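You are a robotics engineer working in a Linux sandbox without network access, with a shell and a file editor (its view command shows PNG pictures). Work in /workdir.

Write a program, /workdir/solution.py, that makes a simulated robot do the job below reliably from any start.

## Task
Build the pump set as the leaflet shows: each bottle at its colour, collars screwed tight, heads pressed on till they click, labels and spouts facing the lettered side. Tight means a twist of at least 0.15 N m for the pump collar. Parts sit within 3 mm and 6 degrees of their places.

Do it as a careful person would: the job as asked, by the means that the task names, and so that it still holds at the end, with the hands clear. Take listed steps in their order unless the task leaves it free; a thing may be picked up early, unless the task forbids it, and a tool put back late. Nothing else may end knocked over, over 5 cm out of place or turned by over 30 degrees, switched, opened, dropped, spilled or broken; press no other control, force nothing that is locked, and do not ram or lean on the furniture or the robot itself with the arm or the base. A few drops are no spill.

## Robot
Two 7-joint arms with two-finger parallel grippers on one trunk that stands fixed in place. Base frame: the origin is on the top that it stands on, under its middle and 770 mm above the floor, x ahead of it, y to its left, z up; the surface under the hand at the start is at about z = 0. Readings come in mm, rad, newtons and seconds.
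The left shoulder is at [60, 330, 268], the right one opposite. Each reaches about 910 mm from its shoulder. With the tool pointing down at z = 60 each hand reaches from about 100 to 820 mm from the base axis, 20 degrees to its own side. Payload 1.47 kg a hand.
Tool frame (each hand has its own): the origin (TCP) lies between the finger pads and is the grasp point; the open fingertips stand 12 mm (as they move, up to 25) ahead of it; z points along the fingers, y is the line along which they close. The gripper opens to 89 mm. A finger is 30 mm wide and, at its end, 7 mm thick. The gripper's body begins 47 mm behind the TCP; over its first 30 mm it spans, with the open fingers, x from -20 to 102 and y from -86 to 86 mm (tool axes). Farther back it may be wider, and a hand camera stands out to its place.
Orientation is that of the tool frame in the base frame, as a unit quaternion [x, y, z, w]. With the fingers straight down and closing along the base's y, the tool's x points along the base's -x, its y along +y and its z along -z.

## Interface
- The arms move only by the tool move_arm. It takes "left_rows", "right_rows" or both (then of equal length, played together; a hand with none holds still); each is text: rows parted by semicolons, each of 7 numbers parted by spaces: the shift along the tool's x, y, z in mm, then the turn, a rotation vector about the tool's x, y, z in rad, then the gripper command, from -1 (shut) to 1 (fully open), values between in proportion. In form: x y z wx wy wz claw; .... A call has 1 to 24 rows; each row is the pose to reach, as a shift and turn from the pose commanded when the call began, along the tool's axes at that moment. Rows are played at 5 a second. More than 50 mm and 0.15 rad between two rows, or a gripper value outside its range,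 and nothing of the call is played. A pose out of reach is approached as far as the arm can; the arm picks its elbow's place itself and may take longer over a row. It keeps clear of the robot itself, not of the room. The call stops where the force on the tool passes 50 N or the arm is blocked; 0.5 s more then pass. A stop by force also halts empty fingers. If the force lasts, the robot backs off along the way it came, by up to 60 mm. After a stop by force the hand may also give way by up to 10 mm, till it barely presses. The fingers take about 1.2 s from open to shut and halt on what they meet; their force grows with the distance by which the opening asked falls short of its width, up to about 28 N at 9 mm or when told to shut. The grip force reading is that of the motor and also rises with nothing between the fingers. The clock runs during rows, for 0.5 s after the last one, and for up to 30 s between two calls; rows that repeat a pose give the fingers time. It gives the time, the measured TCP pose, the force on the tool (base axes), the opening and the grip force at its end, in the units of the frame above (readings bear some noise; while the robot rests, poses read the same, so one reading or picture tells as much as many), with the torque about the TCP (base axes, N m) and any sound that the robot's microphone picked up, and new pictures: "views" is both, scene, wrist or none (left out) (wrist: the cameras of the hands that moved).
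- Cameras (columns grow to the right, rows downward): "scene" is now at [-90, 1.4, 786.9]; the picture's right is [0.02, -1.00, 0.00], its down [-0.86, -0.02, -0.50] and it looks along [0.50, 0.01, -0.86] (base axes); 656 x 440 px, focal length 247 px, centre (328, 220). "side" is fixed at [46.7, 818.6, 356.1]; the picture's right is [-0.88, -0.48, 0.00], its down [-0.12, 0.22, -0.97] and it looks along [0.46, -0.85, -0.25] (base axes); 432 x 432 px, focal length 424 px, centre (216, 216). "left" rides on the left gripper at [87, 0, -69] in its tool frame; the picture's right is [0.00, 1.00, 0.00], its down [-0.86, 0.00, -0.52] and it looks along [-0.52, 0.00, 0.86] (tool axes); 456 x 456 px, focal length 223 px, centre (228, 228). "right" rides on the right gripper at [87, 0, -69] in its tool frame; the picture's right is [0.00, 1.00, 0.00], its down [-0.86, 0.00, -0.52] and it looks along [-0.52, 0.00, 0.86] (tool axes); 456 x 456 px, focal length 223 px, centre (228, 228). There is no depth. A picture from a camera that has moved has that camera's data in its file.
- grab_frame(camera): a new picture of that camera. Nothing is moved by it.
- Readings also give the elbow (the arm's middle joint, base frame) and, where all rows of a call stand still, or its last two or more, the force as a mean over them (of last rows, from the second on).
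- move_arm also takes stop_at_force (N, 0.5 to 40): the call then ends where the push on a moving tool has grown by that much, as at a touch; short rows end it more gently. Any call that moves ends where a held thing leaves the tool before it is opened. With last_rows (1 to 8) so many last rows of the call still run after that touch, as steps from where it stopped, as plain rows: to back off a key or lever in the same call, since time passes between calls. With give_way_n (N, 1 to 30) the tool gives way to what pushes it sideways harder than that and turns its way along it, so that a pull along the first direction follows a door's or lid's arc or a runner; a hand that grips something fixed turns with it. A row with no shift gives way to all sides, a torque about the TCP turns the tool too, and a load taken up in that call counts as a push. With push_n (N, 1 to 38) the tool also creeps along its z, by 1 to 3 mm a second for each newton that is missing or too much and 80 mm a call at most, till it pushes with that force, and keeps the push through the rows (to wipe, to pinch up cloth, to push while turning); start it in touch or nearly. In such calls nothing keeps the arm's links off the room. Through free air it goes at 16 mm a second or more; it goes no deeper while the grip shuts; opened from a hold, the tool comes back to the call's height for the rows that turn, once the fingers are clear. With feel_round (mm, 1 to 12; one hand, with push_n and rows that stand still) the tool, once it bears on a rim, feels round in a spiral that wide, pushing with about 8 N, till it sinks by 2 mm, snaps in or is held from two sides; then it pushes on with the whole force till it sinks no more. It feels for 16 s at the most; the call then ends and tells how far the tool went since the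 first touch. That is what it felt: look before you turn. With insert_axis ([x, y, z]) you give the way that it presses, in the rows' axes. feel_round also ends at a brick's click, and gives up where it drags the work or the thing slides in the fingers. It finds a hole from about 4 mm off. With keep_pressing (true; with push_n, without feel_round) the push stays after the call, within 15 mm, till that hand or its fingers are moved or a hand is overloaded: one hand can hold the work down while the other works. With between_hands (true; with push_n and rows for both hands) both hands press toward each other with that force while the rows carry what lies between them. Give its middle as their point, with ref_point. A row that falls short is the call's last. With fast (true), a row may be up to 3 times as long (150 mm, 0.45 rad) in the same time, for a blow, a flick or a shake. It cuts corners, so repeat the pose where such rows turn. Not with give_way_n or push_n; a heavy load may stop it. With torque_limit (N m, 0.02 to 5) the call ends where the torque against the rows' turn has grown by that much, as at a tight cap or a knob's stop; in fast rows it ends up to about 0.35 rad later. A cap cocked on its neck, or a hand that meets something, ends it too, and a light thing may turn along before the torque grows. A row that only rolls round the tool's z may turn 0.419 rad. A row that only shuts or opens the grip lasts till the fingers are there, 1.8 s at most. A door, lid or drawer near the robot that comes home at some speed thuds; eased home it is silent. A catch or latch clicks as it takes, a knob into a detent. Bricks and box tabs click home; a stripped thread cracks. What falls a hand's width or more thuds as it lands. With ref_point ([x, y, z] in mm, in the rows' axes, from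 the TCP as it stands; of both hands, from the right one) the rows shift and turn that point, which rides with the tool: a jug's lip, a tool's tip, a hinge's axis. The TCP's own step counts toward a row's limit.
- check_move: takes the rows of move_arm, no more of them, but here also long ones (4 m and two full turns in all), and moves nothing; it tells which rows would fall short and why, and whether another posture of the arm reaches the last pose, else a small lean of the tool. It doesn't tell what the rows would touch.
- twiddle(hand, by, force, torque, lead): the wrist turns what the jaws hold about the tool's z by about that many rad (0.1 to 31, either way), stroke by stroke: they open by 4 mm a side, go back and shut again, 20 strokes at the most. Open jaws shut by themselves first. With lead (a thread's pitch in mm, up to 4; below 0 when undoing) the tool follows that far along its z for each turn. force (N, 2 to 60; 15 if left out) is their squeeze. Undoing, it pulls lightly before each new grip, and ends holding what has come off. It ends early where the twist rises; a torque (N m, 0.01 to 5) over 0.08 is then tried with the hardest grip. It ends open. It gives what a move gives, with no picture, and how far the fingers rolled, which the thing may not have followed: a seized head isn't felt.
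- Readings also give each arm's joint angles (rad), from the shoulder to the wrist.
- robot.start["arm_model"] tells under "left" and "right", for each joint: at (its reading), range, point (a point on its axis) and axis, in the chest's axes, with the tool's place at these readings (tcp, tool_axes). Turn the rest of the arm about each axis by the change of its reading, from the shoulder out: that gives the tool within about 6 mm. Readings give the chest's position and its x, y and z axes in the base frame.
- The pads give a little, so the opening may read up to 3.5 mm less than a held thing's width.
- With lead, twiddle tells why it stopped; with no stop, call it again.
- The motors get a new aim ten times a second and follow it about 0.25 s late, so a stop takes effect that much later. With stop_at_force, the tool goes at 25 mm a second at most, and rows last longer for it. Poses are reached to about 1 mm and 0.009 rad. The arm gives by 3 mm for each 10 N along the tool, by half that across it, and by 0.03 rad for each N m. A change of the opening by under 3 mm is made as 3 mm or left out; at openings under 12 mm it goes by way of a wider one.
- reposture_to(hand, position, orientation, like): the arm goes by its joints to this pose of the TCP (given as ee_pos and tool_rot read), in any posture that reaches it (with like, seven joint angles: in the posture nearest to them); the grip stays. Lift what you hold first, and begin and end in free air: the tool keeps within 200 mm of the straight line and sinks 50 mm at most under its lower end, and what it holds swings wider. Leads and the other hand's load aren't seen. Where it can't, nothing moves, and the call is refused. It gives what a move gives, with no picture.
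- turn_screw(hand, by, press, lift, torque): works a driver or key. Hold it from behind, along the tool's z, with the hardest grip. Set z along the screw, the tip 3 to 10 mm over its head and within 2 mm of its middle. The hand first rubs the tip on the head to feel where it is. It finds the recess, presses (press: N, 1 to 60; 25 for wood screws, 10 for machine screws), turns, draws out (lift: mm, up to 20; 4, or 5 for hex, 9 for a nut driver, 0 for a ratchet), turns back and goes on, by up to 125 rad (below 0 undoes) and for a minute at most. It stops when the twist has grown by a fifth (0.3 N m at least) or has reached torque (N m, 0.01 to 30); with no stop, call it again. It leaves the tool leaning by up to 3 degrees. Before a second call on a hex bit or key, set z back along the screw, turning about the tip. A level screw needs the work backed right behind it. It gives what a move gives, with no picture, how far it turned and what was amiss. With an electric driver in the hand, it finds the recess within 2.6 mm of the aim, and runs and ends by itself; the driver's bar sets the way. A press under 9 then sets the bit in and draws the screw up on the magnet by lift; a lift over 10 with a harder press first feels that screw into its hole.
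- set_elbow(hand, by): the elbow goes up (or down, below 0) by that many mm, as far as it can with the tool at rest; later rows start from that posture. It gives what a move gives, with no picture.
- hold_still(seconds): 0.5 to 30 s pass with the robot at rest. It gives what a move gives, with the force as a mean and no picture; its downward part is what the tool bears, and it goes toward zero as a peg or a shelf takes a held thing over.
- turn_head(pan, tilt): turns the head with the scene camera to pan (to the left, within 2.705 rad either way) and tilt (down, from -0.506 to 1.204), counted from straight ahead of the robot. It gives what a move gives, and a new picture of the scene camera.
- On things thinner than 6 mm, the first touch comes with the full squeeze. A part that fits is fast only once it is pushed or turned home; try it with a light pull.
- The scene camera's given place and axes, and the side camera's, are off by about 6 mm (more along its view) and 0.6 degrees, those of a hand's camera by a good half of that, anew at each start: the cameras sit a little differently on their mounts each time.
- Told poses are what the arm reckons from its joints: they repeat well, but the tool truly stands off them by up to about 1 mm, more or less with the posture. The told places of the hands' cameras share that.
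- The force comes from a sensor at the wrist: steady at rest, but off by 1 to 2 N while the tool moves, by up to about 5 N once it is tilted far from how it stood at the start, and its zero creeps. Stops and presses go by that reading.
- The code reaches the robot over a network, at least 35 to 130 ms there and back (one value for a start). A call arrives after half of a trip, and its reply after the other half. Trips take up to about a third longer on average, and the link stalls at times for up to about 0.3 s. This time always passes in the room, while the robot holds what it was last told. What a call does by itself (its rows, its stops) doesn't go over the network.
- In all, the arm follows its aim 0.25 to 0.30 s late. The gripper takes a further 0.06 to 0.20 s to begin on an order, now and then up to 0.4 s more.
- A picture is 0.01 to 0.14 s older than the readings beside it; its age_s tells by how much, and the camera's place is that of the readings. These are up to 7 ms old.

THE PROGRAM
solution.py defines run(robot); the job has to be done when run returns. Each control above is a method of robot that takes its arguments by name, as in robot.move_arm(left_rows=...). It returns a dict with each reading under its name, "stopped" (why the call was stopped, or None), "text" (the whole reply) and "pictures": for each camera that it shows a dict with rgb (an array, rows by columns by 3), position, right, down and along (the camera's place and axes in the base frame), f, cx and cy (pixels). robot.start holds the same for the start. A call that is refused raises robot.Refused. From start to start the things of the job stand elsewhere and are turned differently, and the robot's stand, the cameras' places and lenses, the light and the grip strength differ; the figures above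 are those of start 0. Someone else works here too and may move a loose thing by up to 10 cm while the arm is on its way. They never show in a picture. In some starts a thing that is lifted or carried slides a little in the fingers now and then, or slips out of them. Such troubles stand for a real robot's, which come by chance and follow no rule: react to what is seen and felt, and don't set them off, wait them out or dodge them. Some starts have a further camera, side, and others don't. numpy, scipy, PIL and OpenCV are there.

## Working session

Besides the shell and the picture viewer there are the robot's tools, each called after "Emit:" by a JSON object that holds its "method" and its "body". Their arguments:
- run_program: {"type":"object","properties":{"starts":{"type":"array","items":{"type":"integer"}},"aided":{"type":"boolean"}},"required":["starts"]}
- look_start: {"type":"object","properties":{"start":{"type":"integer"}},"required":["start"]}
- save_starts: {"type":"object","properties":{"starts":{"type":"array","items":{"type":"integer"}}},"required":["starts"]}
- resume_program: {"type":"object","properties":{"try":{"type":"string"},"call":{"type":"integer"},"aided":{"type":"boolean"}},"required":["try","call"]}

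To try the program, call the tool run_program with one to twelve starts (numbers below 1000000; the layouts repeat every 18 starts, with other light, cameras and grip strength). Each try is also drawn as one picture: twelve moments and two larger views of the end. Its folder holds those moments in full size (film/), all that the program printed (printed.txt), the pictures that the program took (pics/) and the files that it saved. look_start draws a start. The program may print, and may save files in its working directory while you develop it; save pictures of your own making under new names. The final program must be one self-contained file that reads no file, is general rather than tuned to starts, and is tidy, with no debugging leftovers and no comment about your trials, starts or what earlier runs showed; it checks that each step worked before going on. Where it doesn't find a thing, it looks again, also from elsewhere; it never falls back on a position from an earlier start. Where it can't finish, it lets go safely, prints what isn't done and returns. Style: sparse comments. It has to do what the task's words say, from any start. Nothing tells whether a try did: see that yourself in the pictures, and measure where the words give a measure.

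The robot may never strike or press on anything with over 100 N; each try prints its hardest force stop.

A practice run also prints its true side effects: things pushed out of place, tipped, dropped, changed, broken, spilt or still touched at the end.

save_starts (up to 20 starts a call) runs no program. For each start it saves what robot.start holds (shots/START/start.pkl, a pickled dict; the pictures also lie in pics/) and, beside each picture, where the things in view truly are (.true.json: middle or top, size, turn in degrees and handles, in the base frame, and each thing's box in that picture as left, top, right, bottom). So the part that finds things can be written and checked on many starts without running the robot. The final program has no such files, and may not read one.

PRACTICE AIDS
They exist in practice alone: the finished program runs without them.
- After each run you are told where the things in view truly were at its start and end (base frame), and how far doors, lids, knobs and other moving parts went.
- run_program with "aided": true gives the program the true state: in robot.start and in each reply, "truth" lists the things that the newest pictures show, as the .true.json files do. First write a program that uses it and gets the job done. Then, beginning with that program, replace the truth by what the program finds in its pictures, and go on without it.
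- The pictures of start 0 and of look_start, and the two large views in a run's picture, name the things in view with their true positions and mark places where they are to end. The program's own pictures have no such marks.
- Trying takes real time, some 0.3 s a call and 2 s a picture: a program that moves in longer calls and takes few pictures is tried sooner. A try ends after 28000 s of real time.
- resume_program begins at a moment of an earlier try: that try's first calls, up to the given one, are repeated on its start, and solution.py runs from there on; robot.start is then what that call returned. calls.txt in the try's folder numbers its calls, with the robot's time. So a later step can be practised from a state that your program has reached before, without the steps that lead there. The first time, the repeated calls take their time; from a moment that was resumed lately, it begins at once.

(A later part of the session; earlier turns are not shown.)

```bash
cd /workdir; ls; wc -l src/*; cat mk.sh; cat src/10_geom.py src/20_shapes.py
```

```text
dev
lg.sh
mk.sh
pics
runs
shots
solution.py
src
start0
  149 src/10_geom.py
   87 src/20_shapes.py
  213 src/30_fit.py
  190 src/40_find.py
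  112 src/45_kinds.py
  338 src/50_arm.py
  171 src/60_world.py
  522 src/70_job.py
 1782 total
#!/bin/sh
cd /workdir
if [ "$1" = dev ]; then { cat src/*.py; echo "FAULTS = dict($2)"; cat dev/wrap.py; } > solution.py; else cat src/*.py > solution.py; fi
python3 -c "import ast;ast.parse(open('solution.py').read())" && wc -l solution.py
"""Builds the pump set: bottles into the caddy, then pumps, collars and heads.

Lengths are in mm and angles in rad; a pose is a 4x4 matrix in the base frame.
"""
import collections
import contextlib
import functools
import itertools

import cv2
import numpy as np
from scipy.linalg import block_diag
from scipy.spatial import ConvexHull
from scipy.spatial.transform import Rotation

EX, EY, EZ = np.eye(3)


# ---------------------------------------------------------------- geometry

def norm(v):
    return float(np.linalg.norm(v))


def unit(v):
    v = np.asarray(v, float)
    return v / np.maximum(np.linalg.norm(v, axis=-1, keepdims=True), 1e-12)


def pose(at=(0, 0, 0), turn=(0, 0, 0)):
    T = np.eye(4)
    T[:3, :3] = Rotation.from_rotvec(np.array(turn, float)).as_matrix()
    T[:3, 3] = at
    return T


def shift(x=0.0, y=0.0, z=0.0):
    return pose((x, y, z))


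def spin(angle, axis=EZ):
    return pose(turn=angle * axis)


def frame(at, z, x):
    z = unit(z)
    x = unit(np.asarray(x, float) - z * np.dot(x, z))
    T = np.eye(4)
    T[:3] = np.column_stack([x, np.cross(z, x), z, at])
    return T


def inv(T):
    I = np.eye(4)
    I[:3, :3] = T[:3, :3].T
    I[:3, 3] = -T[:3, :3].T @ T[:3, 3]
    return I


def apply(T, X):
    return np.asarray(X, float) @ T[:3, :3].T + T[:3, 3]


def rotvec(T):
    return Rotation.from_matrix(T[..., :3, :3]).as_rotvec()


def between(a, b):
    return float(np.arccos(np.clip(np.dot(unit(a), unit(b)), -1, 1)))


def tilt(T):
    return between(T[:3, 2], EZ)


def heading(T):
    return float(np.arctan2(T[1, 0], T[0, 0]))


def wrap(angle, period=2 * np.pi):
    return (angle + period / 2) % period - period / 2


def gap(A, B):
    return norm(A[:3, 3] - B[:3, 3])


def blend(A, B, part):
    T = A @ pose(turn=part * rotvec(inv(A) @ B))
    T[:3, 3] = A[:3, 3] + part * (B[:3, 3] - A[:3, 3])
    return T


def angles(n):
    return np.arange(n) * 2 * np.pi / n


def box(xs, ys, zs):
    return np.array(list(itertools.product(xs, ys, zs)), float)


def ring(r, z, n=32):
    a = angles(n)
    return np.column_stack([r * np.cos(a), r * np.sin(a), np.full(n, float(z))])


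def lathe(*profile, n=32):
    return np.vstack([ring(r, z, n) for r, z in profile])


def pad(xs, ys, z):
    return box(xs, ys, [z])


class Piece:
    """A convex solid or, with a facing, a flat mark. tone tells how it stands out in a picture."""

    def __init__(self, points, tone=None, facing=None):
        self.points, self.tone, self.facing = np.asarray(points, float), tone, facing
        self.middle = (self.points.max(0) + self.points.min(0)) / 2
        self.radius = np.linalg.norm(self.points - self.middle, axis=1).max()
        if facing is None:
            self.planes = np.unique(ConvexHull(self.points).equations.round(4), axis=0)

    def distance(self, X):
        return (X @ self.planes[:, :3].T + self.planes[:, 3]).max(-1)

    def entry(self, eye, rays, grow=0.0):
        """Where each ray enters the solid, in units of its length; inf if it misses."""
        slope = rays @ self.planes[:, :3].T
        slope[np.abs(slope) < 1e-9] = 1e-9
        t = (grow - self.planes[:, :3] @ eye - self.planes[:, 3]) / slope
        first = np.where(slope < 0, t, -np.inf).max(1)
        last = np.where(slope > 0, t, np.inf).min(1)
        return np.where((first < last) & (last > 0), first, np.inf)


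def skin(pieces, spacing):
    """Points on the surfaces of the pieces, about so far apart."""
    found = []
    for piece in pieces:
        if piece.facing is None:
            X = piece.points
            for a, b, c in X[ConvexHull(X).simplices]:
                n = int(max(norm(a - b), norm(b - c), norm(a - c)) / spacing) + 1
                i, j = np.triu_indices(n + 1)
                found.append(a + np.outer(n - j, b - a) / n + np.outer(i, c - a) / n)
    found = np.vstack(found)
    return found[np.unique(np.round(found / spacing), axis=0, return_index=True)[1]]


# ---------------------------------------------------------------- shapes

# Weights on the outward slope of red, green, blue and warmth at an outline.
DARK, PALE = np.array([1, 1, 1, 0]) / 3, np.array([0, 0, -0.4, 0.8])
CAMERA = frame((87, 0, -69.3), (-0.5168, 0, 0.8561), EY)
OPEN = 88.8


def reach(width):
    """How far the fingertips stand ahead of the TCP."""
    return float(np.interp(width, (0, 10, 20, 34, 48, 70, 89), (24.3, 25.1, 25.3, 24.8, 23.2, 18.8, 12.1)))


def rounded(half_x, zs, ys, r):
    a = np.linspace(0, np.pi / 2, 5)
    return np.array([(sx * (half_x - r + r * np.cos(t)), y, z + sz * r * (np.sin(t) - 1))
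                     for sx in (-1, 1) for z, sz in zip(zs, (-1, 1)) for t in a for y in ys])


def finger_pads(width):
    tip, y = reach(width), width / 2
    return [Piece(points * (1, side, 1), DARK) for side in (-1, 1) for points in (
        rounded(15, (tip - 37, tip - 0.4), (y, y + 1.8), 3), rounded(16, (tip - 39, tip), (y + 1.8, y + 6.5), 3))]


def finger_backs(width):
    tip, y = reach(width), width / 2
    knee = (np.interp(width, (0, 25, 89), (54, 63, 86)), np.interp(width, (0, 25, 89), (-38, -42, -65)))
    parts = [box((-12, 12), (y + 6, y + 13), (tip - 45, tip - 9)),
             np.vstack([box((-16, 16), (y, y + 15), (tip - 38, tip - 52)), box((-16, 16), (8, 34), (-50,))]),
             np.vstack([box((-8, 8), (y + 6, y + 18), (tip - 39,)), box((-8, 8), (knee[0],), (knee[1] - 8, knee[1] + 6)),
                        box((-8, 8), (30, 52), (-75,))])]
    return [Piece(points * (1, side, 1)) for side in (-1, 1) for points in parts]


PALM = [Piece(np.vstack([box((-28, 28), (-48, 48), (-44,)), box((-38, 38), (-52, 52), (-120, -155))]))]
LENS = [Piece(np.vstack([box((72, 106), (-16, 16), (-64, -100)), box((30,), (-8, 8), (-130,))])),
        Piece(box((-61, -30), (-20, 20), (-78, -120)))]

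PITCH, POCKET, CADDY_TOP = 74.0, 25.0, 40.0
CADDY = [Piece(box((-115, 115), (-40, 40), (0, CADDY_TOP)), PALE)]
for _x in (-PITCH, 0, PITCH):
    CADDY += [Piece(pad((_x - POCKET, _x + POCKET), (-POCKET, POCKET), CADDY_TOP), DARK, EZ),
              Piece(pad((_x - 20, _x + 20), (-36, -29), CADDY_TOP), DARK, EZ)]

COLOURS = ("teal", "purple", "orange")
THREAD = 6.0

# Each part has its z along its axis and its label or spout toward -y.
BOTTLE = [Piece(np.vstack([rounded(h, (-h, h), (z,), 2.6)[:, (0, 2, 1)]
                           for h, z in ((20.4, 0), (23, 2.6), (23, 91.6), (21.7, 93))])),
          Piece(lathe((12, 93), (12, 112.2))), Piece(ring(9.2, 112.2), DARK, EZ)]

PUMP = [Piece(lathe((2.6, -97), (3.1, -96), (3.1, -38.5), n=16), PALE),
        Piece(lathe((3.6, -38.5), (7.6, -28.5), (7.6, 0), n=24), PALE), Piece(lathe((11.9, 0), (11.9, 2.5)), PALE),
        Piece(lathe((7.2, 2.5), (7.2, 19.5), n=24), PALE), Piece(lathe((4, 19.5), (4, 34.7), (3.2, 35.7), n=24), PALE)]

PUMP_TOP = [Piece(piece.points) for piece in PUMP[2:]]

COLLAR = [Piece(lathe((16.9, 0), (16.9, 15.5), (15.6, 20))), Piece(ring(8.2, 20), DARK, EZ), Piece(ring(15.5, 20), None, EZ),
          Piece(ring(13.3, 0), DARK, -EZ), Piece(ring(16.8, 0), None, -EZ)]


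def tube(*spine):
    return np.vstack([apply(frame(at, way, EX), ring(3.5, 0, 12)) for at, way in spine])


HEAD = [Piece(lathe((8.6, 0), (8.6, 11.3), n=24), DARK),
        Piece(lathe((9, 11.3), (12.2, 13), (12.2, 21.8), (11.2, 22.8)), DARK),
        Piece(tube(((0, -10, 18.9), -EY), ((0, -32.5, 17.1), (0, -1, -0.3))), DARK),
        Piece(tube(((0, -32.5, 17.1), (0, -1, -0.3)), ((0, -37.4, 12), (0, -1, -1))), DARK)]

SHELF_TOP, SHELF_Y, PUMP_PITCH, BOARD_TOP = 112.0, 90.0, 62.0, 8.0
RACK = [Piece(box((-105, 105), (-125, 125), (0, BOARD_TOP))), Piece(box((-100, 100), (65, 115), (BOARD_TOP, SHELF_TOP)))]
RACK += [Piece(lathe((3, BOARD_TOP), (3, 19), n=8) + (x, -68, 0)) for x in (-PUMP_PITCH, 0, PUMP_PITCH)]
RACK_FACES = [RACK[0], Piece(pad((-100, 100), (65, 115), SHELF_TOP), None, EZ)]
TABLE = [Piece(box((-200, 1000), (-1000, 1000), (-30, 0)))]
LEAFLET = [Piece(np.vstack([pad((-210, 210), (-97, 97), 0), pad((-210, 210), (25, 50), 267)]))]
MAST = [Piece(box((-80, 85), (-45, 45), (0, 70))), Piece(box((-130, 25), (-45, 45), (0, 900)))]
# The arms stay within these bounds: walls ahead and to the sides, and a wall shelf on brackets to the right.
BOUNDS = [Piece(box((820, 1200), (-1200, 1200), (0, 1200))), Piece(box((-600, 900), (850, 1200), (0, 1200))),
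          Piece(box((-600, 480), (-1200, -360), (715, 1200))),
          Piece(np.vstack([pad((-600, 900), (-1200, -560), 720), pad((-600, 900), (-1200, -720), 480),
                           pad((-600, 900), (-1200, -720), 0)]))]
FEET = [Piece(lathe((66, 0), (66, 10), (50, 40), (50, 130), (62, 260), n=12) + (60, y, 0)) for y in (-330, 330)]
```

```bash
cd /workdir; cat src/45_kinds.py src/50_arm.py
```

```text
# ---------------------------------------------------------------- the parts

DOWN = frame((0, 0, 0), -EZ, EX)


TAKE, GIVE, CLEAR = "to put it in its place", "to pass it to the other hand", "to get it out of a tight spot"


class Grasp:
    """A pinch on a part's axis at a height, so far from the pads' middle line and tips. T is the tool in the part's frame."""

    def __init__(self, use, width, play, height, turn, aside, inset, cost):
        self.use, self.width, self.opening, self.cost = use, width, width + 2 * play, cost
        self.pinch = np.array([0, 0, height], float)
        self.T = pose(self.pinch) @ turn @ DOWN @ shift(aside, 0, inset - reach(width))


def takes(width, play, depths, azimuths):
    """Grasps from the part's top. A pitched pad has the axis near its low corner."""
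    return [Grasp(TAKE, width, play, height, spin(azimuth) @ spin(pitch, EY), (inset - 15) * 2 * pitch, inset,
                  0.5 * i + 2 * abs(pitch) + extra)
            for i, (height, inset) in enumerate(depths) for azimuth, extra in azimuths for pitch in (0, -0.25, 0.25, -0.5, 0.5)]


def gives(width, play, depths, count):
    """Grasps that leave the part's top free."""
    return [Grasp(GIVE, width, play, height, spin(azimuth) @ spin(pitch, EY), (15 - edge) * np.clip(2 * np.sin(pitch), -1, 1),
                  inset, 4 + i + 16 * max(np.cos(pitch), 0) ** 2)
            for i, (height, edge, inset) in enumerate(depths) for azimuth in angles(count)
            for pitch in np.radians([70, 80, 90, 105, 120, 140, 160, 180, 200, 220, 240, 255, 270, 280, 290])]


def ends(length):
    """Grasps on both ends of a lying part."""
    return [Grasp(CLEAR, length, 4.5, length / 2, spin(azimuth) @ spin(side * np.pi / 2, EX), 0, inset, 10 - 0.4 * inset)
            for inset in (1, -2, -4.5) for azimuth in angles(24) for side in (-1, 1)]


def pinches(kind, T):
    """Narrow grasps on a part as it lies, which lean away from something close by."""
    X, (x, y, _) = apply(T, skin(kind.pieces, 2)), apply(T, (0, 0, kind.waist))
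    found = []
    for azimuth in angles(24):
        middle = pose((x, y, max(X[:, 2].min() + 14.5, X[:, 2].max() - 30)), azimuth * EZ)
        along, across, _ = apply(inv(middle), X).T
        across = across[np.abs(along) < 24]
        turn = inv(T) @ middle @ shift(y=(across.min() + across.max()) / 2)
        found += [Grasp(CLEAR, round(np.ptp(across)), 3, 0, turn @ spin(side * pitch, EY), side * aside, 5, 14)
                  for side in (-1, 1) for pitch, aside in ((0.25, 7), (0.4, 4))]
    return sorted((grasp for grasp in found if grasp.opening < OPEN), key=lambda grasp: grasp.opening)


class Kind:
    """A sort of part: its shape, its looks, the ways it can lie (lean and roll), and how it is handled.

    level is the height of its origin once in place, entry how far above that it begins to engage,
    drop the height from which nothing more can catch it, and play how far off its axis it still goes in.
    """

    def __init__(self, name, pieces, probes, lies, period, waist, level, entry, drop, play, grasps):
        self.name, self.pieces, self.probes, self.tint = name, pieces, probes, probes[0][0]
        self.period, self.waist, self.grasps = period, waist, grasps
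        self.level, self.entry, self.drop, self.play = level, entry, drop, play
        self.points = np.vstack([piece.points for piece in pieces])
        self.middle = np.array([0, 0, (self.points[:, 2].min() + self.points[:, 2].max()) / 2])
        self.length, self.round = float(np.ptp(self.points, axis=0).max()), period < 1
        self.corners = skin(pieces, 22)
        self.rests = [self.resting(spin(lean, EX) @ spin(roll) @ pose(-self.middle)) for lean, roll in lies]

    def resting(self, T):
        return shift(z=-apply(T, self.points)[:, 2].min()) @ T

    def apart(self, A, B):
        """The angle between two poses, leaving out turns that the shape doesn't show."""
        D = inv(A) @ B
        return np.hypot(tilt(D), wrap(np.arctan2(D[1, 0] - D[0, 1], D[0, 0] + D[1, 1]), self.period))

    def turns(self, count, floors, rests=None):
        return [shift(z=z) @ spin(a) @ rest for z in floors for rest in rests or self.rests for a in angles(count)
                if a < self.period - 0.01 or 0.1 < tilt(rest) < 3]


def bottle(colour):
    inside = np.vstack([box((-17, 17), (-17, 17), (8, 50, 76, 90)), ring(11, 104, 4)])
    outside = np.vstack([box((-31, 31), (-14, 14), (20, 90)), box((-30, 30), (-30, 30), (20, 90)), pad((-20, 20), (-9, 9), 108),
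                         pad((-10, 10), (-10, 10), -9), [(0, 0, 120)] * 2])
    probes = [(colour, 1, inside), (colour, -0.8, outside), ("hole", 0.25, ring(5, 112, 4)),
              ("white", 0.3, box((-12, 12), (-12, 12), (54, 76))), ("white", -0.3, outside)]
    return Kind(colour + " bottle", BOTTLE, probes, [(0, 0), (0.22, 0), (0.22, np.pi / 4), (np.pi / 2, 0)], np.pi / 2,
                waist=46.5, level=12, entry=28, drop=20, play=2,
                grasps=takes(48, 8, [(80, 13)], [(a, 0) for a in angles(4)]) + gives(48, 8, [(30, 15, 12), (42, 15, 8)], 4))


ALL_ROUND = [(a, 0) for a in angles(16)]
BOTTLES = [bottle(colour) for colour in COLOURS]
PUMPS = Kind("pump", PUMP, [("white", 1, box([0], [0], (-80, -60, -40, -25, -15, -5, 0, 5, 15, 28))),
                            ("white", -1, box((-17, 17), [0], (-80, -55, -30, -10, 12, 30)))],
             [(1.48, 0)], 0.1, waist=-5, level=124, entry=97, drop=15, play=3,
             grasps=takes(14.3, 8, [(12, 7.5)], ALL_ROUND) + gives(15, 6, [(-14, 6, 5)], 24))
COLLARS = Kind("collar", COLLAR, [("grey", 1, ring(12.5, 18, 10)), ("dark", 0.6, ring(3, 18, 4)),
                                  ("dark", -0.6, ring(12.5, 18, 10)), ("grey", -1, ring(25, 12, 10))],
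               [(0, 0), (np.pi, 0), (np.pi / 2, 0)], 0.1, waist=10, level=116, entry=44, drop=6.5, play=0.8,
               grasps=takes(34, 5.5, [(11.5, 7), (14.5, 5)], ALL_ROUND) + gives(34, 5, [(1, 4.5, 5)], 24) + ends(20))
HEADS = Kind("head", HEAD, [("black", 1, np.vstack([lathe((4, 4), (7, 17), n=4), [(0, -17, 18.5), (0, -25, 18), (0, -33, 16)]])),
                            ("black", -1, np.vstack([ring(19, 15, 8)[[0, 1, 2, 3, 4, 5, 7]], pad((-10, 10), [-28], 17),
                                                    [(0, -19, 4), (0, 0, -7), (0, 0, 30)]]))],
             [(0, 0), (np.pi, 0)] + [(lean, s * 1.34) for lean in (1.3, 1.57) for s in (-1, 1)], 2 * np.pi,
             waist=15, level=148.8, entry=11, drop=9.3, play=1,
             grasps=takes(24.8, 6, [(17.5, 7.5), (18, 5)], [(s * np.pi / 2 + d, abs(d)) for s in (-1, 1) for d in (0, -0.3, 0.3)])
             + gives(17.2, 5, [(2.5, 5, 5), (3, 4, 3.2)], 36) + ends(22.8))


# ---------------------------------------------------------------- arms

CRUISE = 200.0


def clicked(reply):
    return any(line.startswith("heard") and ("snap" in line or "click" in line) for line in reply["text"].splitlines())


class Setback(Exception):
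    """A step that did not work out; it may be tried again."""


class Surprise(Setback):
    """Something isn't where it was thought to be; the table has to be looked over again."""


def turn_between(A, B):
    """The rotation vectors that turn each A into its B."""
    sine = np.cross(A, B, axis=1).sum(2) / 2
    size = np.maximum(np.linalg.norm(sine, axis=1), 1e-9)
    return sine * (np.arctan2(size, ((A * B).sum((1, 2)) - 1) / 2) / size)[:, None]


class Chain:
    """An arm's kinematics, for many postures at once."""

    def __init__(self, model, chest):
        self.at, (self.low, self.high) = np.array(model["at"]), np.array(model["range"]).T
        self.points, self.axes = np.array(model["point"]) + chest, unit(model["axis"])
        self.tool = frame(np.array(model["tcp"]) + chest, model["tool_axes"][2], model["tool_axes"][0])
        self.skew = [np.cross(np.eye(3), axis) for axis in self.axes]

    def forward(self, q):
        T = np.tile(np.eye(4), (len(q), 1, 1))
        points, axes = np.zeros((2, len(q), 7, 3))
        for i, K in enumerate(self.skew):
            points[:, i] = T[:, :3, :3] @ self.points[i] + T[:, :3, 3]
            axes[:, i] = T[:, :3, :3] @ self.axes[i]
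            a = (q[:, i] - self.at[i])[:, None, None]
            T[:, :3, :3] = T[:, :3, :3] @ (np.eye(3) + np.sin(a) * K + (1 - np.cos(a)) * (K @ K))
            T[:, :3, 3] = points[:, i] - T[:, :3, :3] @ self.points[i]
        return points, axes, T @ self.tool

    def solve(self, q, goal, rounds, tidy=0.0):
        """Postures near q that reach the goals, and by how much they miss. tidy lifts the elbow and eases the joints."""
        for left in range(rounds, -1, -1):
            points, axes, T = self.forward(q)
            turn = turn_between(T[:, :3, :3], goal[:, :3, :3])
            miss = np.hstack([(goal[:, :3, 3] - T[:, :3, 3]) / 300, turn])
            if not left:
                return q, 300 * np.linalg.norm(miss, axis=1)
            J = np.concatenate([np.cross(axes, T[:, None, :3, 3] - points) / 300, axes], 2)
            wish = np.zeros_like(q)
            if tidy and left > 4:
                wish[:, :3] = np.cross(axes[:, :3], points[:, 3:4] - points[:, :3])[..., 2] / 400
                wish[:, 2] -= 0.25 * q[:, 2]
                wish += 1.5 * (np.maximum(self.low + 0.5 - q, 0) - np.maximum(q - self.high + 0.5, 0))
                wish *= tidy
            rest = miss - (wish[:, None] @ J)[:, 0]
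            step = wish + (J @ np.linalg.solve(J.transpose(0, 2, 1) @ J + 1e-3 * np.eye(6), rest[..., None]))[..., 0]
            step /= np.maximum(np.abs(step).max(1, keepdims=True) / 0.4, 1)
            q = np.clip(q + step, self.low + 0.02, self.high - 0.02)

    def margin(self, q):
        return np.minimum(q - self.low, self.high - q).min(-1)


@functools.lru_cache(None)
def hand_skin(width):
    backs = finger_backs(width)
    return np.vstack([skin(finger_pads(width) + backs[::3], 4), skin(backs[1::3] + backs[2::3] + PALM + LENS, 10)])


def nearest(solids, X, within):
    """The distance from each point to the nearest of the solids, up to a limit."""
    flat = X.reshape(-1, 3)
    room, (x, y, z) = np.full(len(flat), float(within)), np.ascontiguousarray(flat.T)
    for pieces, T in solids:
        for piece in pieces:
            if piece.facing is None:
                corners = apply(T, piece.points)
                low, high = corners.min(0) - within, corners.max(0) + within
                near = np.flatnonzero((z < high[2]) & (y > low[1]) & (y < high[1]) & (x > low[0]) & (x < high[0]))
                room[near] = np.minimum(room[near], piece.distance(apply(inv(T), flat[near])))
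    return room.reshape(X.shape[:-1])


def upright(at, yaw):
    """The tool pointing down, with its camera toward yaw."""
    return pose(at, yaw * EZ) @ DOWN


def above(T, load=()):
    """The pose raised till wrist, hand and load are higher than all that stands on the table."""
    X = np.vstack([lathe((22, 26), (90, -50), (65, -270), n=12), box((106,), (-16, 16), (-64, -100)), *load])
    return shift(z=max(CRUISE - apply(T, X)[:, 2].min(), 0)) @ T


class Arm:
    def __init__(self, robot, name, state):
        self.robot, self.name, self.state = robot, name, state
        self.chain = Chain(state["arm_model"][name], np.array(state["chest position"], float))
        self.side = 1 if name == "left" else -1
        self.mount = Mount(CAMERA)
        self.opening, self.load, self.other = OPEN, None, None
        self.aim = self.T  # the commanded pose, which rows count from
        self.home = upright((200, 475 * self.side, 370), 0)
        seeds = np.array([(self.side * self.chain.axes[0, 2] * 0.85, -0.3, 0, 2.2, 0, 1.2, j7) for j7 in (-2, 0, 2)])
        q, miss = self.chain.solve(seeds, np.array([self.home] * 3), 45, tidy=0.5)
        self.rest = q[np.argmin(miss + np.abs(q[:, 6]))]

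    @property
    def T(self):
        return pose(self.state[self.name + "_ee_pos"], Rotation.from_quat(self.state[self.name + "_tool_rot"]).as_rotvec())

    @property
    def q(self):
        return np.array(self.state[self.name + "_joint angles"], float)

    @property
    def width(self):
        return float(self.state[self.name + "_grip_width"])

    @property
    def aside(self):
        return gap(self.T, self.home) < 20

    @property
    def carried(self):
        return () if self.load is None else apply(self.load.T, self.load.kind.corners)

    def call(self, control, goal=None, **arguments):
        reply = getattr(self.robot, control)(**arguments)
        self.state.update(reply)
        short = goal is None or reply["stopped"] or "out of reach" in reply["text"] or gap(goal, self.T) > 15
        self.aim = self.T if short else goal
        if self.load and self.width < 4:
            name, self.load = self.load.kind.name, None
            raise Surprise("the %s slipped from the fingers" % name)
        return reply

    def look(self):
        picture = self.robot.grab_frame(camera=self.name)["pictures"][self.name]
        carrier = frame(picture["position"], picture["along"], picture["right"]) @ inv(CAMERA)
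        carrier[:3, 3] = self.T[:3, 3]
        view = View(picture, self.mount, carrier, self.width)
        if self.load:
            view.cover(self.load.kind.pieces, carrier @ self.load.T, 4)
        return view

    def balls(self, q, width, load=()):
        """Spheres that enclose the arm (the first 11), the hand and what it holds."""
        points, _, T = self.chain.forward(q)
        chain = [(0, 3, t, r) for t, r in ((0.3, 72), (0.55, 70), (0.8, 70), (1, 80))]
        chain += [(3, 4, t, r) for t, r in ((0.22, 70), (0.42, 58), (0.62, 52), (0.82, 55), (1, 62))]
        chain += [(4, 6, 0.5, 56), (4, 6, 1, 46)]
        arm = np.stack([points[:, a] * (1 - t) + points[:, b] * t for a, b, t, _ in chain], 1)
        y, knee = width / 2 + 5, np.interp(width, (0, 89), (44, 72))
        hand = [(88, 0, -82, 25), (55, 0, -112, 14), (-42, 0, -100, 28)]
        for s in (-1, 1):
            hand += [(0, 18 * s, -120, 42), (0, 20 * s, -72, 36), (0, knee * s, -55, 20),
                     (0, y * s, reach(width) - 14, 18), (0, (y + 6) * s, reach(width) - 40, 20)]
        hand = np.array(hand + [(*point, 5) for point in load], float)
        centres = np.concatenate([arm, hand[:, :3] @ T[:, :3, :3].transpose(0, 2, 1) + T[:, None, :3, 3]], 1)
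        return centres, np.array([c[3] for c in chain] + list(hand[:, 3]), float)

    def room(self, q, solids, width, beside, load=(), aloft=False):
        """The room in each posture to the things, the feet and the other arm; aloft, the hand's room counts too."""
        centres, radii = self.balls(q, width, load)
        count = len(radii) if aloft else 11
        room = (nearest(solids, centres[:, 1:count], 140) - radii[1:count]).min(1)
        if aloft:
            room = np.minimum(room, (centres[:, 4:, 2] - radii[4:]).min(1) - CRUISE + 30)
        for arm, first, margin in ((self, 7, 0), (self.other, 0, 78)):
            offset = centres[:, first:] - arm.chain.points[0]
            offset[..., 2] = np.maximum(offset[..., 2], 0)
            bulge = np.interp(centres[:, first:, 2], (130, 220), (48, 62)) + margin
            room = np.minimum(room, (np.linalg.norm(offset, axis=2) - bulge - radii[first:]).min(1))
        theirs, sizes = self.other.balls(beside[None], self.other.width)
        sizes[:4] += 50
        apart = np.linalg.norm(centres[:, :count, None] - theirs, axis=3) - radii[:count, None] - sizes
        return np.minimum(room, apart.min((1, 2)))

    def postures(self, paths, solids, width, load=(), roll=(0, 0), beside=None):
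        """For each path of tool poses: the cost of the best posture that can follow it, and that posture above its start.

        roll is how far the tool must be free to turn about its z at the path's end; beside is the
        other arm's posture, if it isn't to be put aside.
        """
        if beside is None:
            beside = self.other.q if self.other.aside else self.other.rest
        paths = np.array([[above(path[0], load), *path] for path in paths])
        chain, shoulder = self.chain, self.chain.points[0]
        seeds = np.array([(0, -0.3, 0, 2.2, j5, j6, j7) for j7 in (-2, 0, 2)
                          for j5, j6 in ((0, 1.2), (1.4, 1), (-1.4, 1), (2.6, -1), (-2.6, -1))], float)
        goals = np.repeat(paths[:, -1], len(seeds), 0)
        q = np.tile(seeds, (len(paths), 1))
        way = goals[:, :3, 3] - 200 * goals[:, :3, 2] - shoulder
        q[:, 0] = np.arctan2(way[:, 1], way[:, 0]) * chain.axes[0, 2]
        q, miss = chain.solve(q, goals, 45, tidy=0.5)
        alive = np.flatnonzero(miss < 1)
        costs, starts = np.full(len(goals), np.inf), q.copy()
        if len(alive):
            q = q[alive]
            _, axes, T = chain.forward(q)
            sense = (axes[:, 6] * T[:, :3, 2]).sum(1)
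            margin = np.min([chain.margin(q + np.outer(sense * r, np.eye(7)[6])) for r in roll], 0)
            room, worst, bend = self.room(q, solids, width, beside), np.zeros(len(q)), q[:, 3]
            for k in range(paths.shape[1] - 1, 0, -1):
                for part in (0.34, 0.67, 1):
                    goal = np.array([blend(path[k], path[k - 1], part) for path in paths])[alive // len(seeds)]
                    q, miss = chain.solve(q, goal, 5)
                    margin, worst, bend = np.minimum(margin, chain.margin(q)), np.maximum(worst, miss), np.minimum(bend, q[:, 3])
                room = np.minimum(room, self.room(q, solids, width, beside, load, aloft=k == 1))
            elbow = chain.forward(q)[0][:, 3, 2]
            cost = (0.12 * np.abs(q - self.q).max(1) + 5 * np.maximum(0.4 - margin, 0) + np.maximum(25 - room, 0) / 15
                    + np.maximum(540 - elbow, 0) / 100 + 1.0 * (np.abs(q[:, 4]) > 2) + 0.2 * np.abs(q[:, 2])
                    + 4 * np.maximum(1.3 - bend, 0))
            costs[alive] = np.where((worst < 1.5) & (margin > 0.1) & (room > 2) & (bend > 0.75), cost, np.inf)
            starts[alive] = q
        best = costs.reshape(len(paths), -1).argmin(1) + len(seeds) * np.arange(len(paths))
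        return costs[best], starts[best]

    def route(self, goal, solids):
        """Postures to pass on the way to the goal, high over the table."""
        start, chain = self.q, self.chain
        room = functools.partial(self.room, solids=solids, width=self.width, beside=self.other.q, load=self.carried, aloft=True)
        ends = room(np.array([start, goal]))

        def lack(stops):
            q = np.vstack([np.linspace(a, b, int(np.abs(a - b).max() / 0.05) + 2) for a, b in zip(stops, stops[1:])])
            need = np.minimum(ends[0] + 40 * np.abs(q - start).max(1), ends[1] + 40 * np.abs(q - goal).max(1))
            return (np.minimum(need - 3, 20) - room(q)).max()

        def raised(q, level):
            T = chain.forward(q[None])[2][0]
            return chain.solve(q[None], (shift(z=max(level - T[2, 3], 0)) @ T)[None], 12)[0][0]

        def routes():
            random = np.random.default_rng(0)
            middle = (start + goal) / 2
            yield [start, goal]
            for level in (280, 340, 400):
                yield [start, raised(middle, level), goal]
                yield [start, raised(start, level), raised(middle, level), raised(goal, level), goal]
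            for _ in range(200):
                level = random.uniform(250, 420)
                aside = np.clip(middle + random.normal(0, random.uniform(0.2, 0.9), 7), chain.low + 0.2, chain.high - 0.2)
                yield [start, raised(start, level), raised(aside, level), raised(goal, level), goal]

        least, best = np.inf, None
        for stops in routes():
            least, best = min((least, best), (lack(stops), stops), key=lambda pair: pair[0])
            if least <= 0:
                break
        if least > 18:
            raise Setback("no free way for the %s arm" % self.name)
        for k in range(len(best) - 2, 0, -1):
            if lack(best[:k] + best[k + 1:]) <= max(least, 0):
                del best[k]
        return best[1:]

    def travel(self, goal, solids):
        """Rises, then swings to a posture."""
        high = above(self.T, self.carried)
        if gap(high, self.T) > 5:
            self.move(high)
        if np.abs(goal - self.q).max() > 0.01:
            for stop in self.route(goal, solids):
                self.swing(stop)

    def repose(self, goal):
        T = self.chain.forward(goal[None])[2][0]
        return self.call("reposture_to", T, hand=self.name, position=T[:3, 3].tolist(), like=goal.tolist(),
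                         orientation=Rotation.from_matrix(T[:3, :3]).as_quat().tolist())["stopped"]

    def swing(self, goal):
        """Goes by the joints to a posture: in halves where the whole would bow too far or is refused, a small rest by rows."""
        start = self.q
        way = self.chain.forward(np.linspace(start, goal, 15))[2]
        at = way[:, :3, 3]
        bow = np.linalg.norm(at - np.linspace(at[0], at[-1], 15), axis=1).max()
        if bow < 170 and at[:, 2].min() > min(at[0, 2], at[-1, 2]) - 40:
            with contextlib.suppress(self.robot.Refused):
                if self.repose(goal) and gap(self.T, way[-1]) > 10:
                    with contextlib.suppress(self.robot.Refused):
                        self.repose(start)
                    raise Setback("the %s arm met something on its way" % self.name)
                return
        if np.abs(goal - start).max() > 0.4:
            self.swing((start + goal) / 2)
            self.swing(goal)
        else:
            self.move(way[-1])
            if gap(self.T, way[-1]) > 10 or np.abs(goal - self.q).max() > 0.4:
                raise Setback("the %s arm can't go its way" % self.name)

    def play(self, rows, goal=None, **options):
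        claw = np.clip(self.opening / 44.5 - 1, -1, 1) if self.opening < OPEN else 1
        text = ";".join(" ".join("%.4f" % v for v in (*row, claw)) for row in rows)
        return self.call("move_arm", goal, **{self.name + "_rows": text}, **options)

    def move(self, *goals, step=45.0, opening=None, **options):
        """Goes along straight lines through the poses; the reply tells how it ended."""
        if opening is not None:
            self.opening = opening
        poses = [self.aim]
        for goal in goals:
            last = poses[-1]
            n = max(1, int(np.ceil(max(gap(last, goal) / step, norm(rotvec(inv(last) @ goal)) / 0.14))))
            poses += [blend(last, goal, (i + 1) / n) for i in range(n)]
        for first in range(1, len(poses), 24):
            some = poses[first:first + 24]
            rows = [inv(poses[first - 1]) @ T for T in some]
            reply = self.play([(*row[:3, 3], *rotvec(row)) for row in rows], some[-1], **options)
            if reply["stopped"]:
                break
        return reply

    def reach(self, goal, **options):
        self.move(goal, **options)
        if gap(self.T, goal) > 4:
            raise Setback("the %s hand doesn't get where it should" % self.name)

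    def grip(self, opening):
        self.move(self.aim, opening=opening)
        return self.width

    def roll(self, sense, step, **options):
        """Turns the tool about its z as far as the wrist allows; returns why it was stopped, if it was."""
        _, axes, T = self.chain.forward(self.q[None])
        onward = sense * np.dot(axes[0, 6], T[0, :3, 2]) > 0
        free = self.chain.high[6] - self.q[6] if onward else self.q[6] - self.chain.low[6]
        rows = [(0, 0, 0, 0, 0, sense * step * (i + 1)) for i in range(min(int((free - 0.3) / step), 22))]
        return self.play(rows, **options)["stopped"] if rows else None
```

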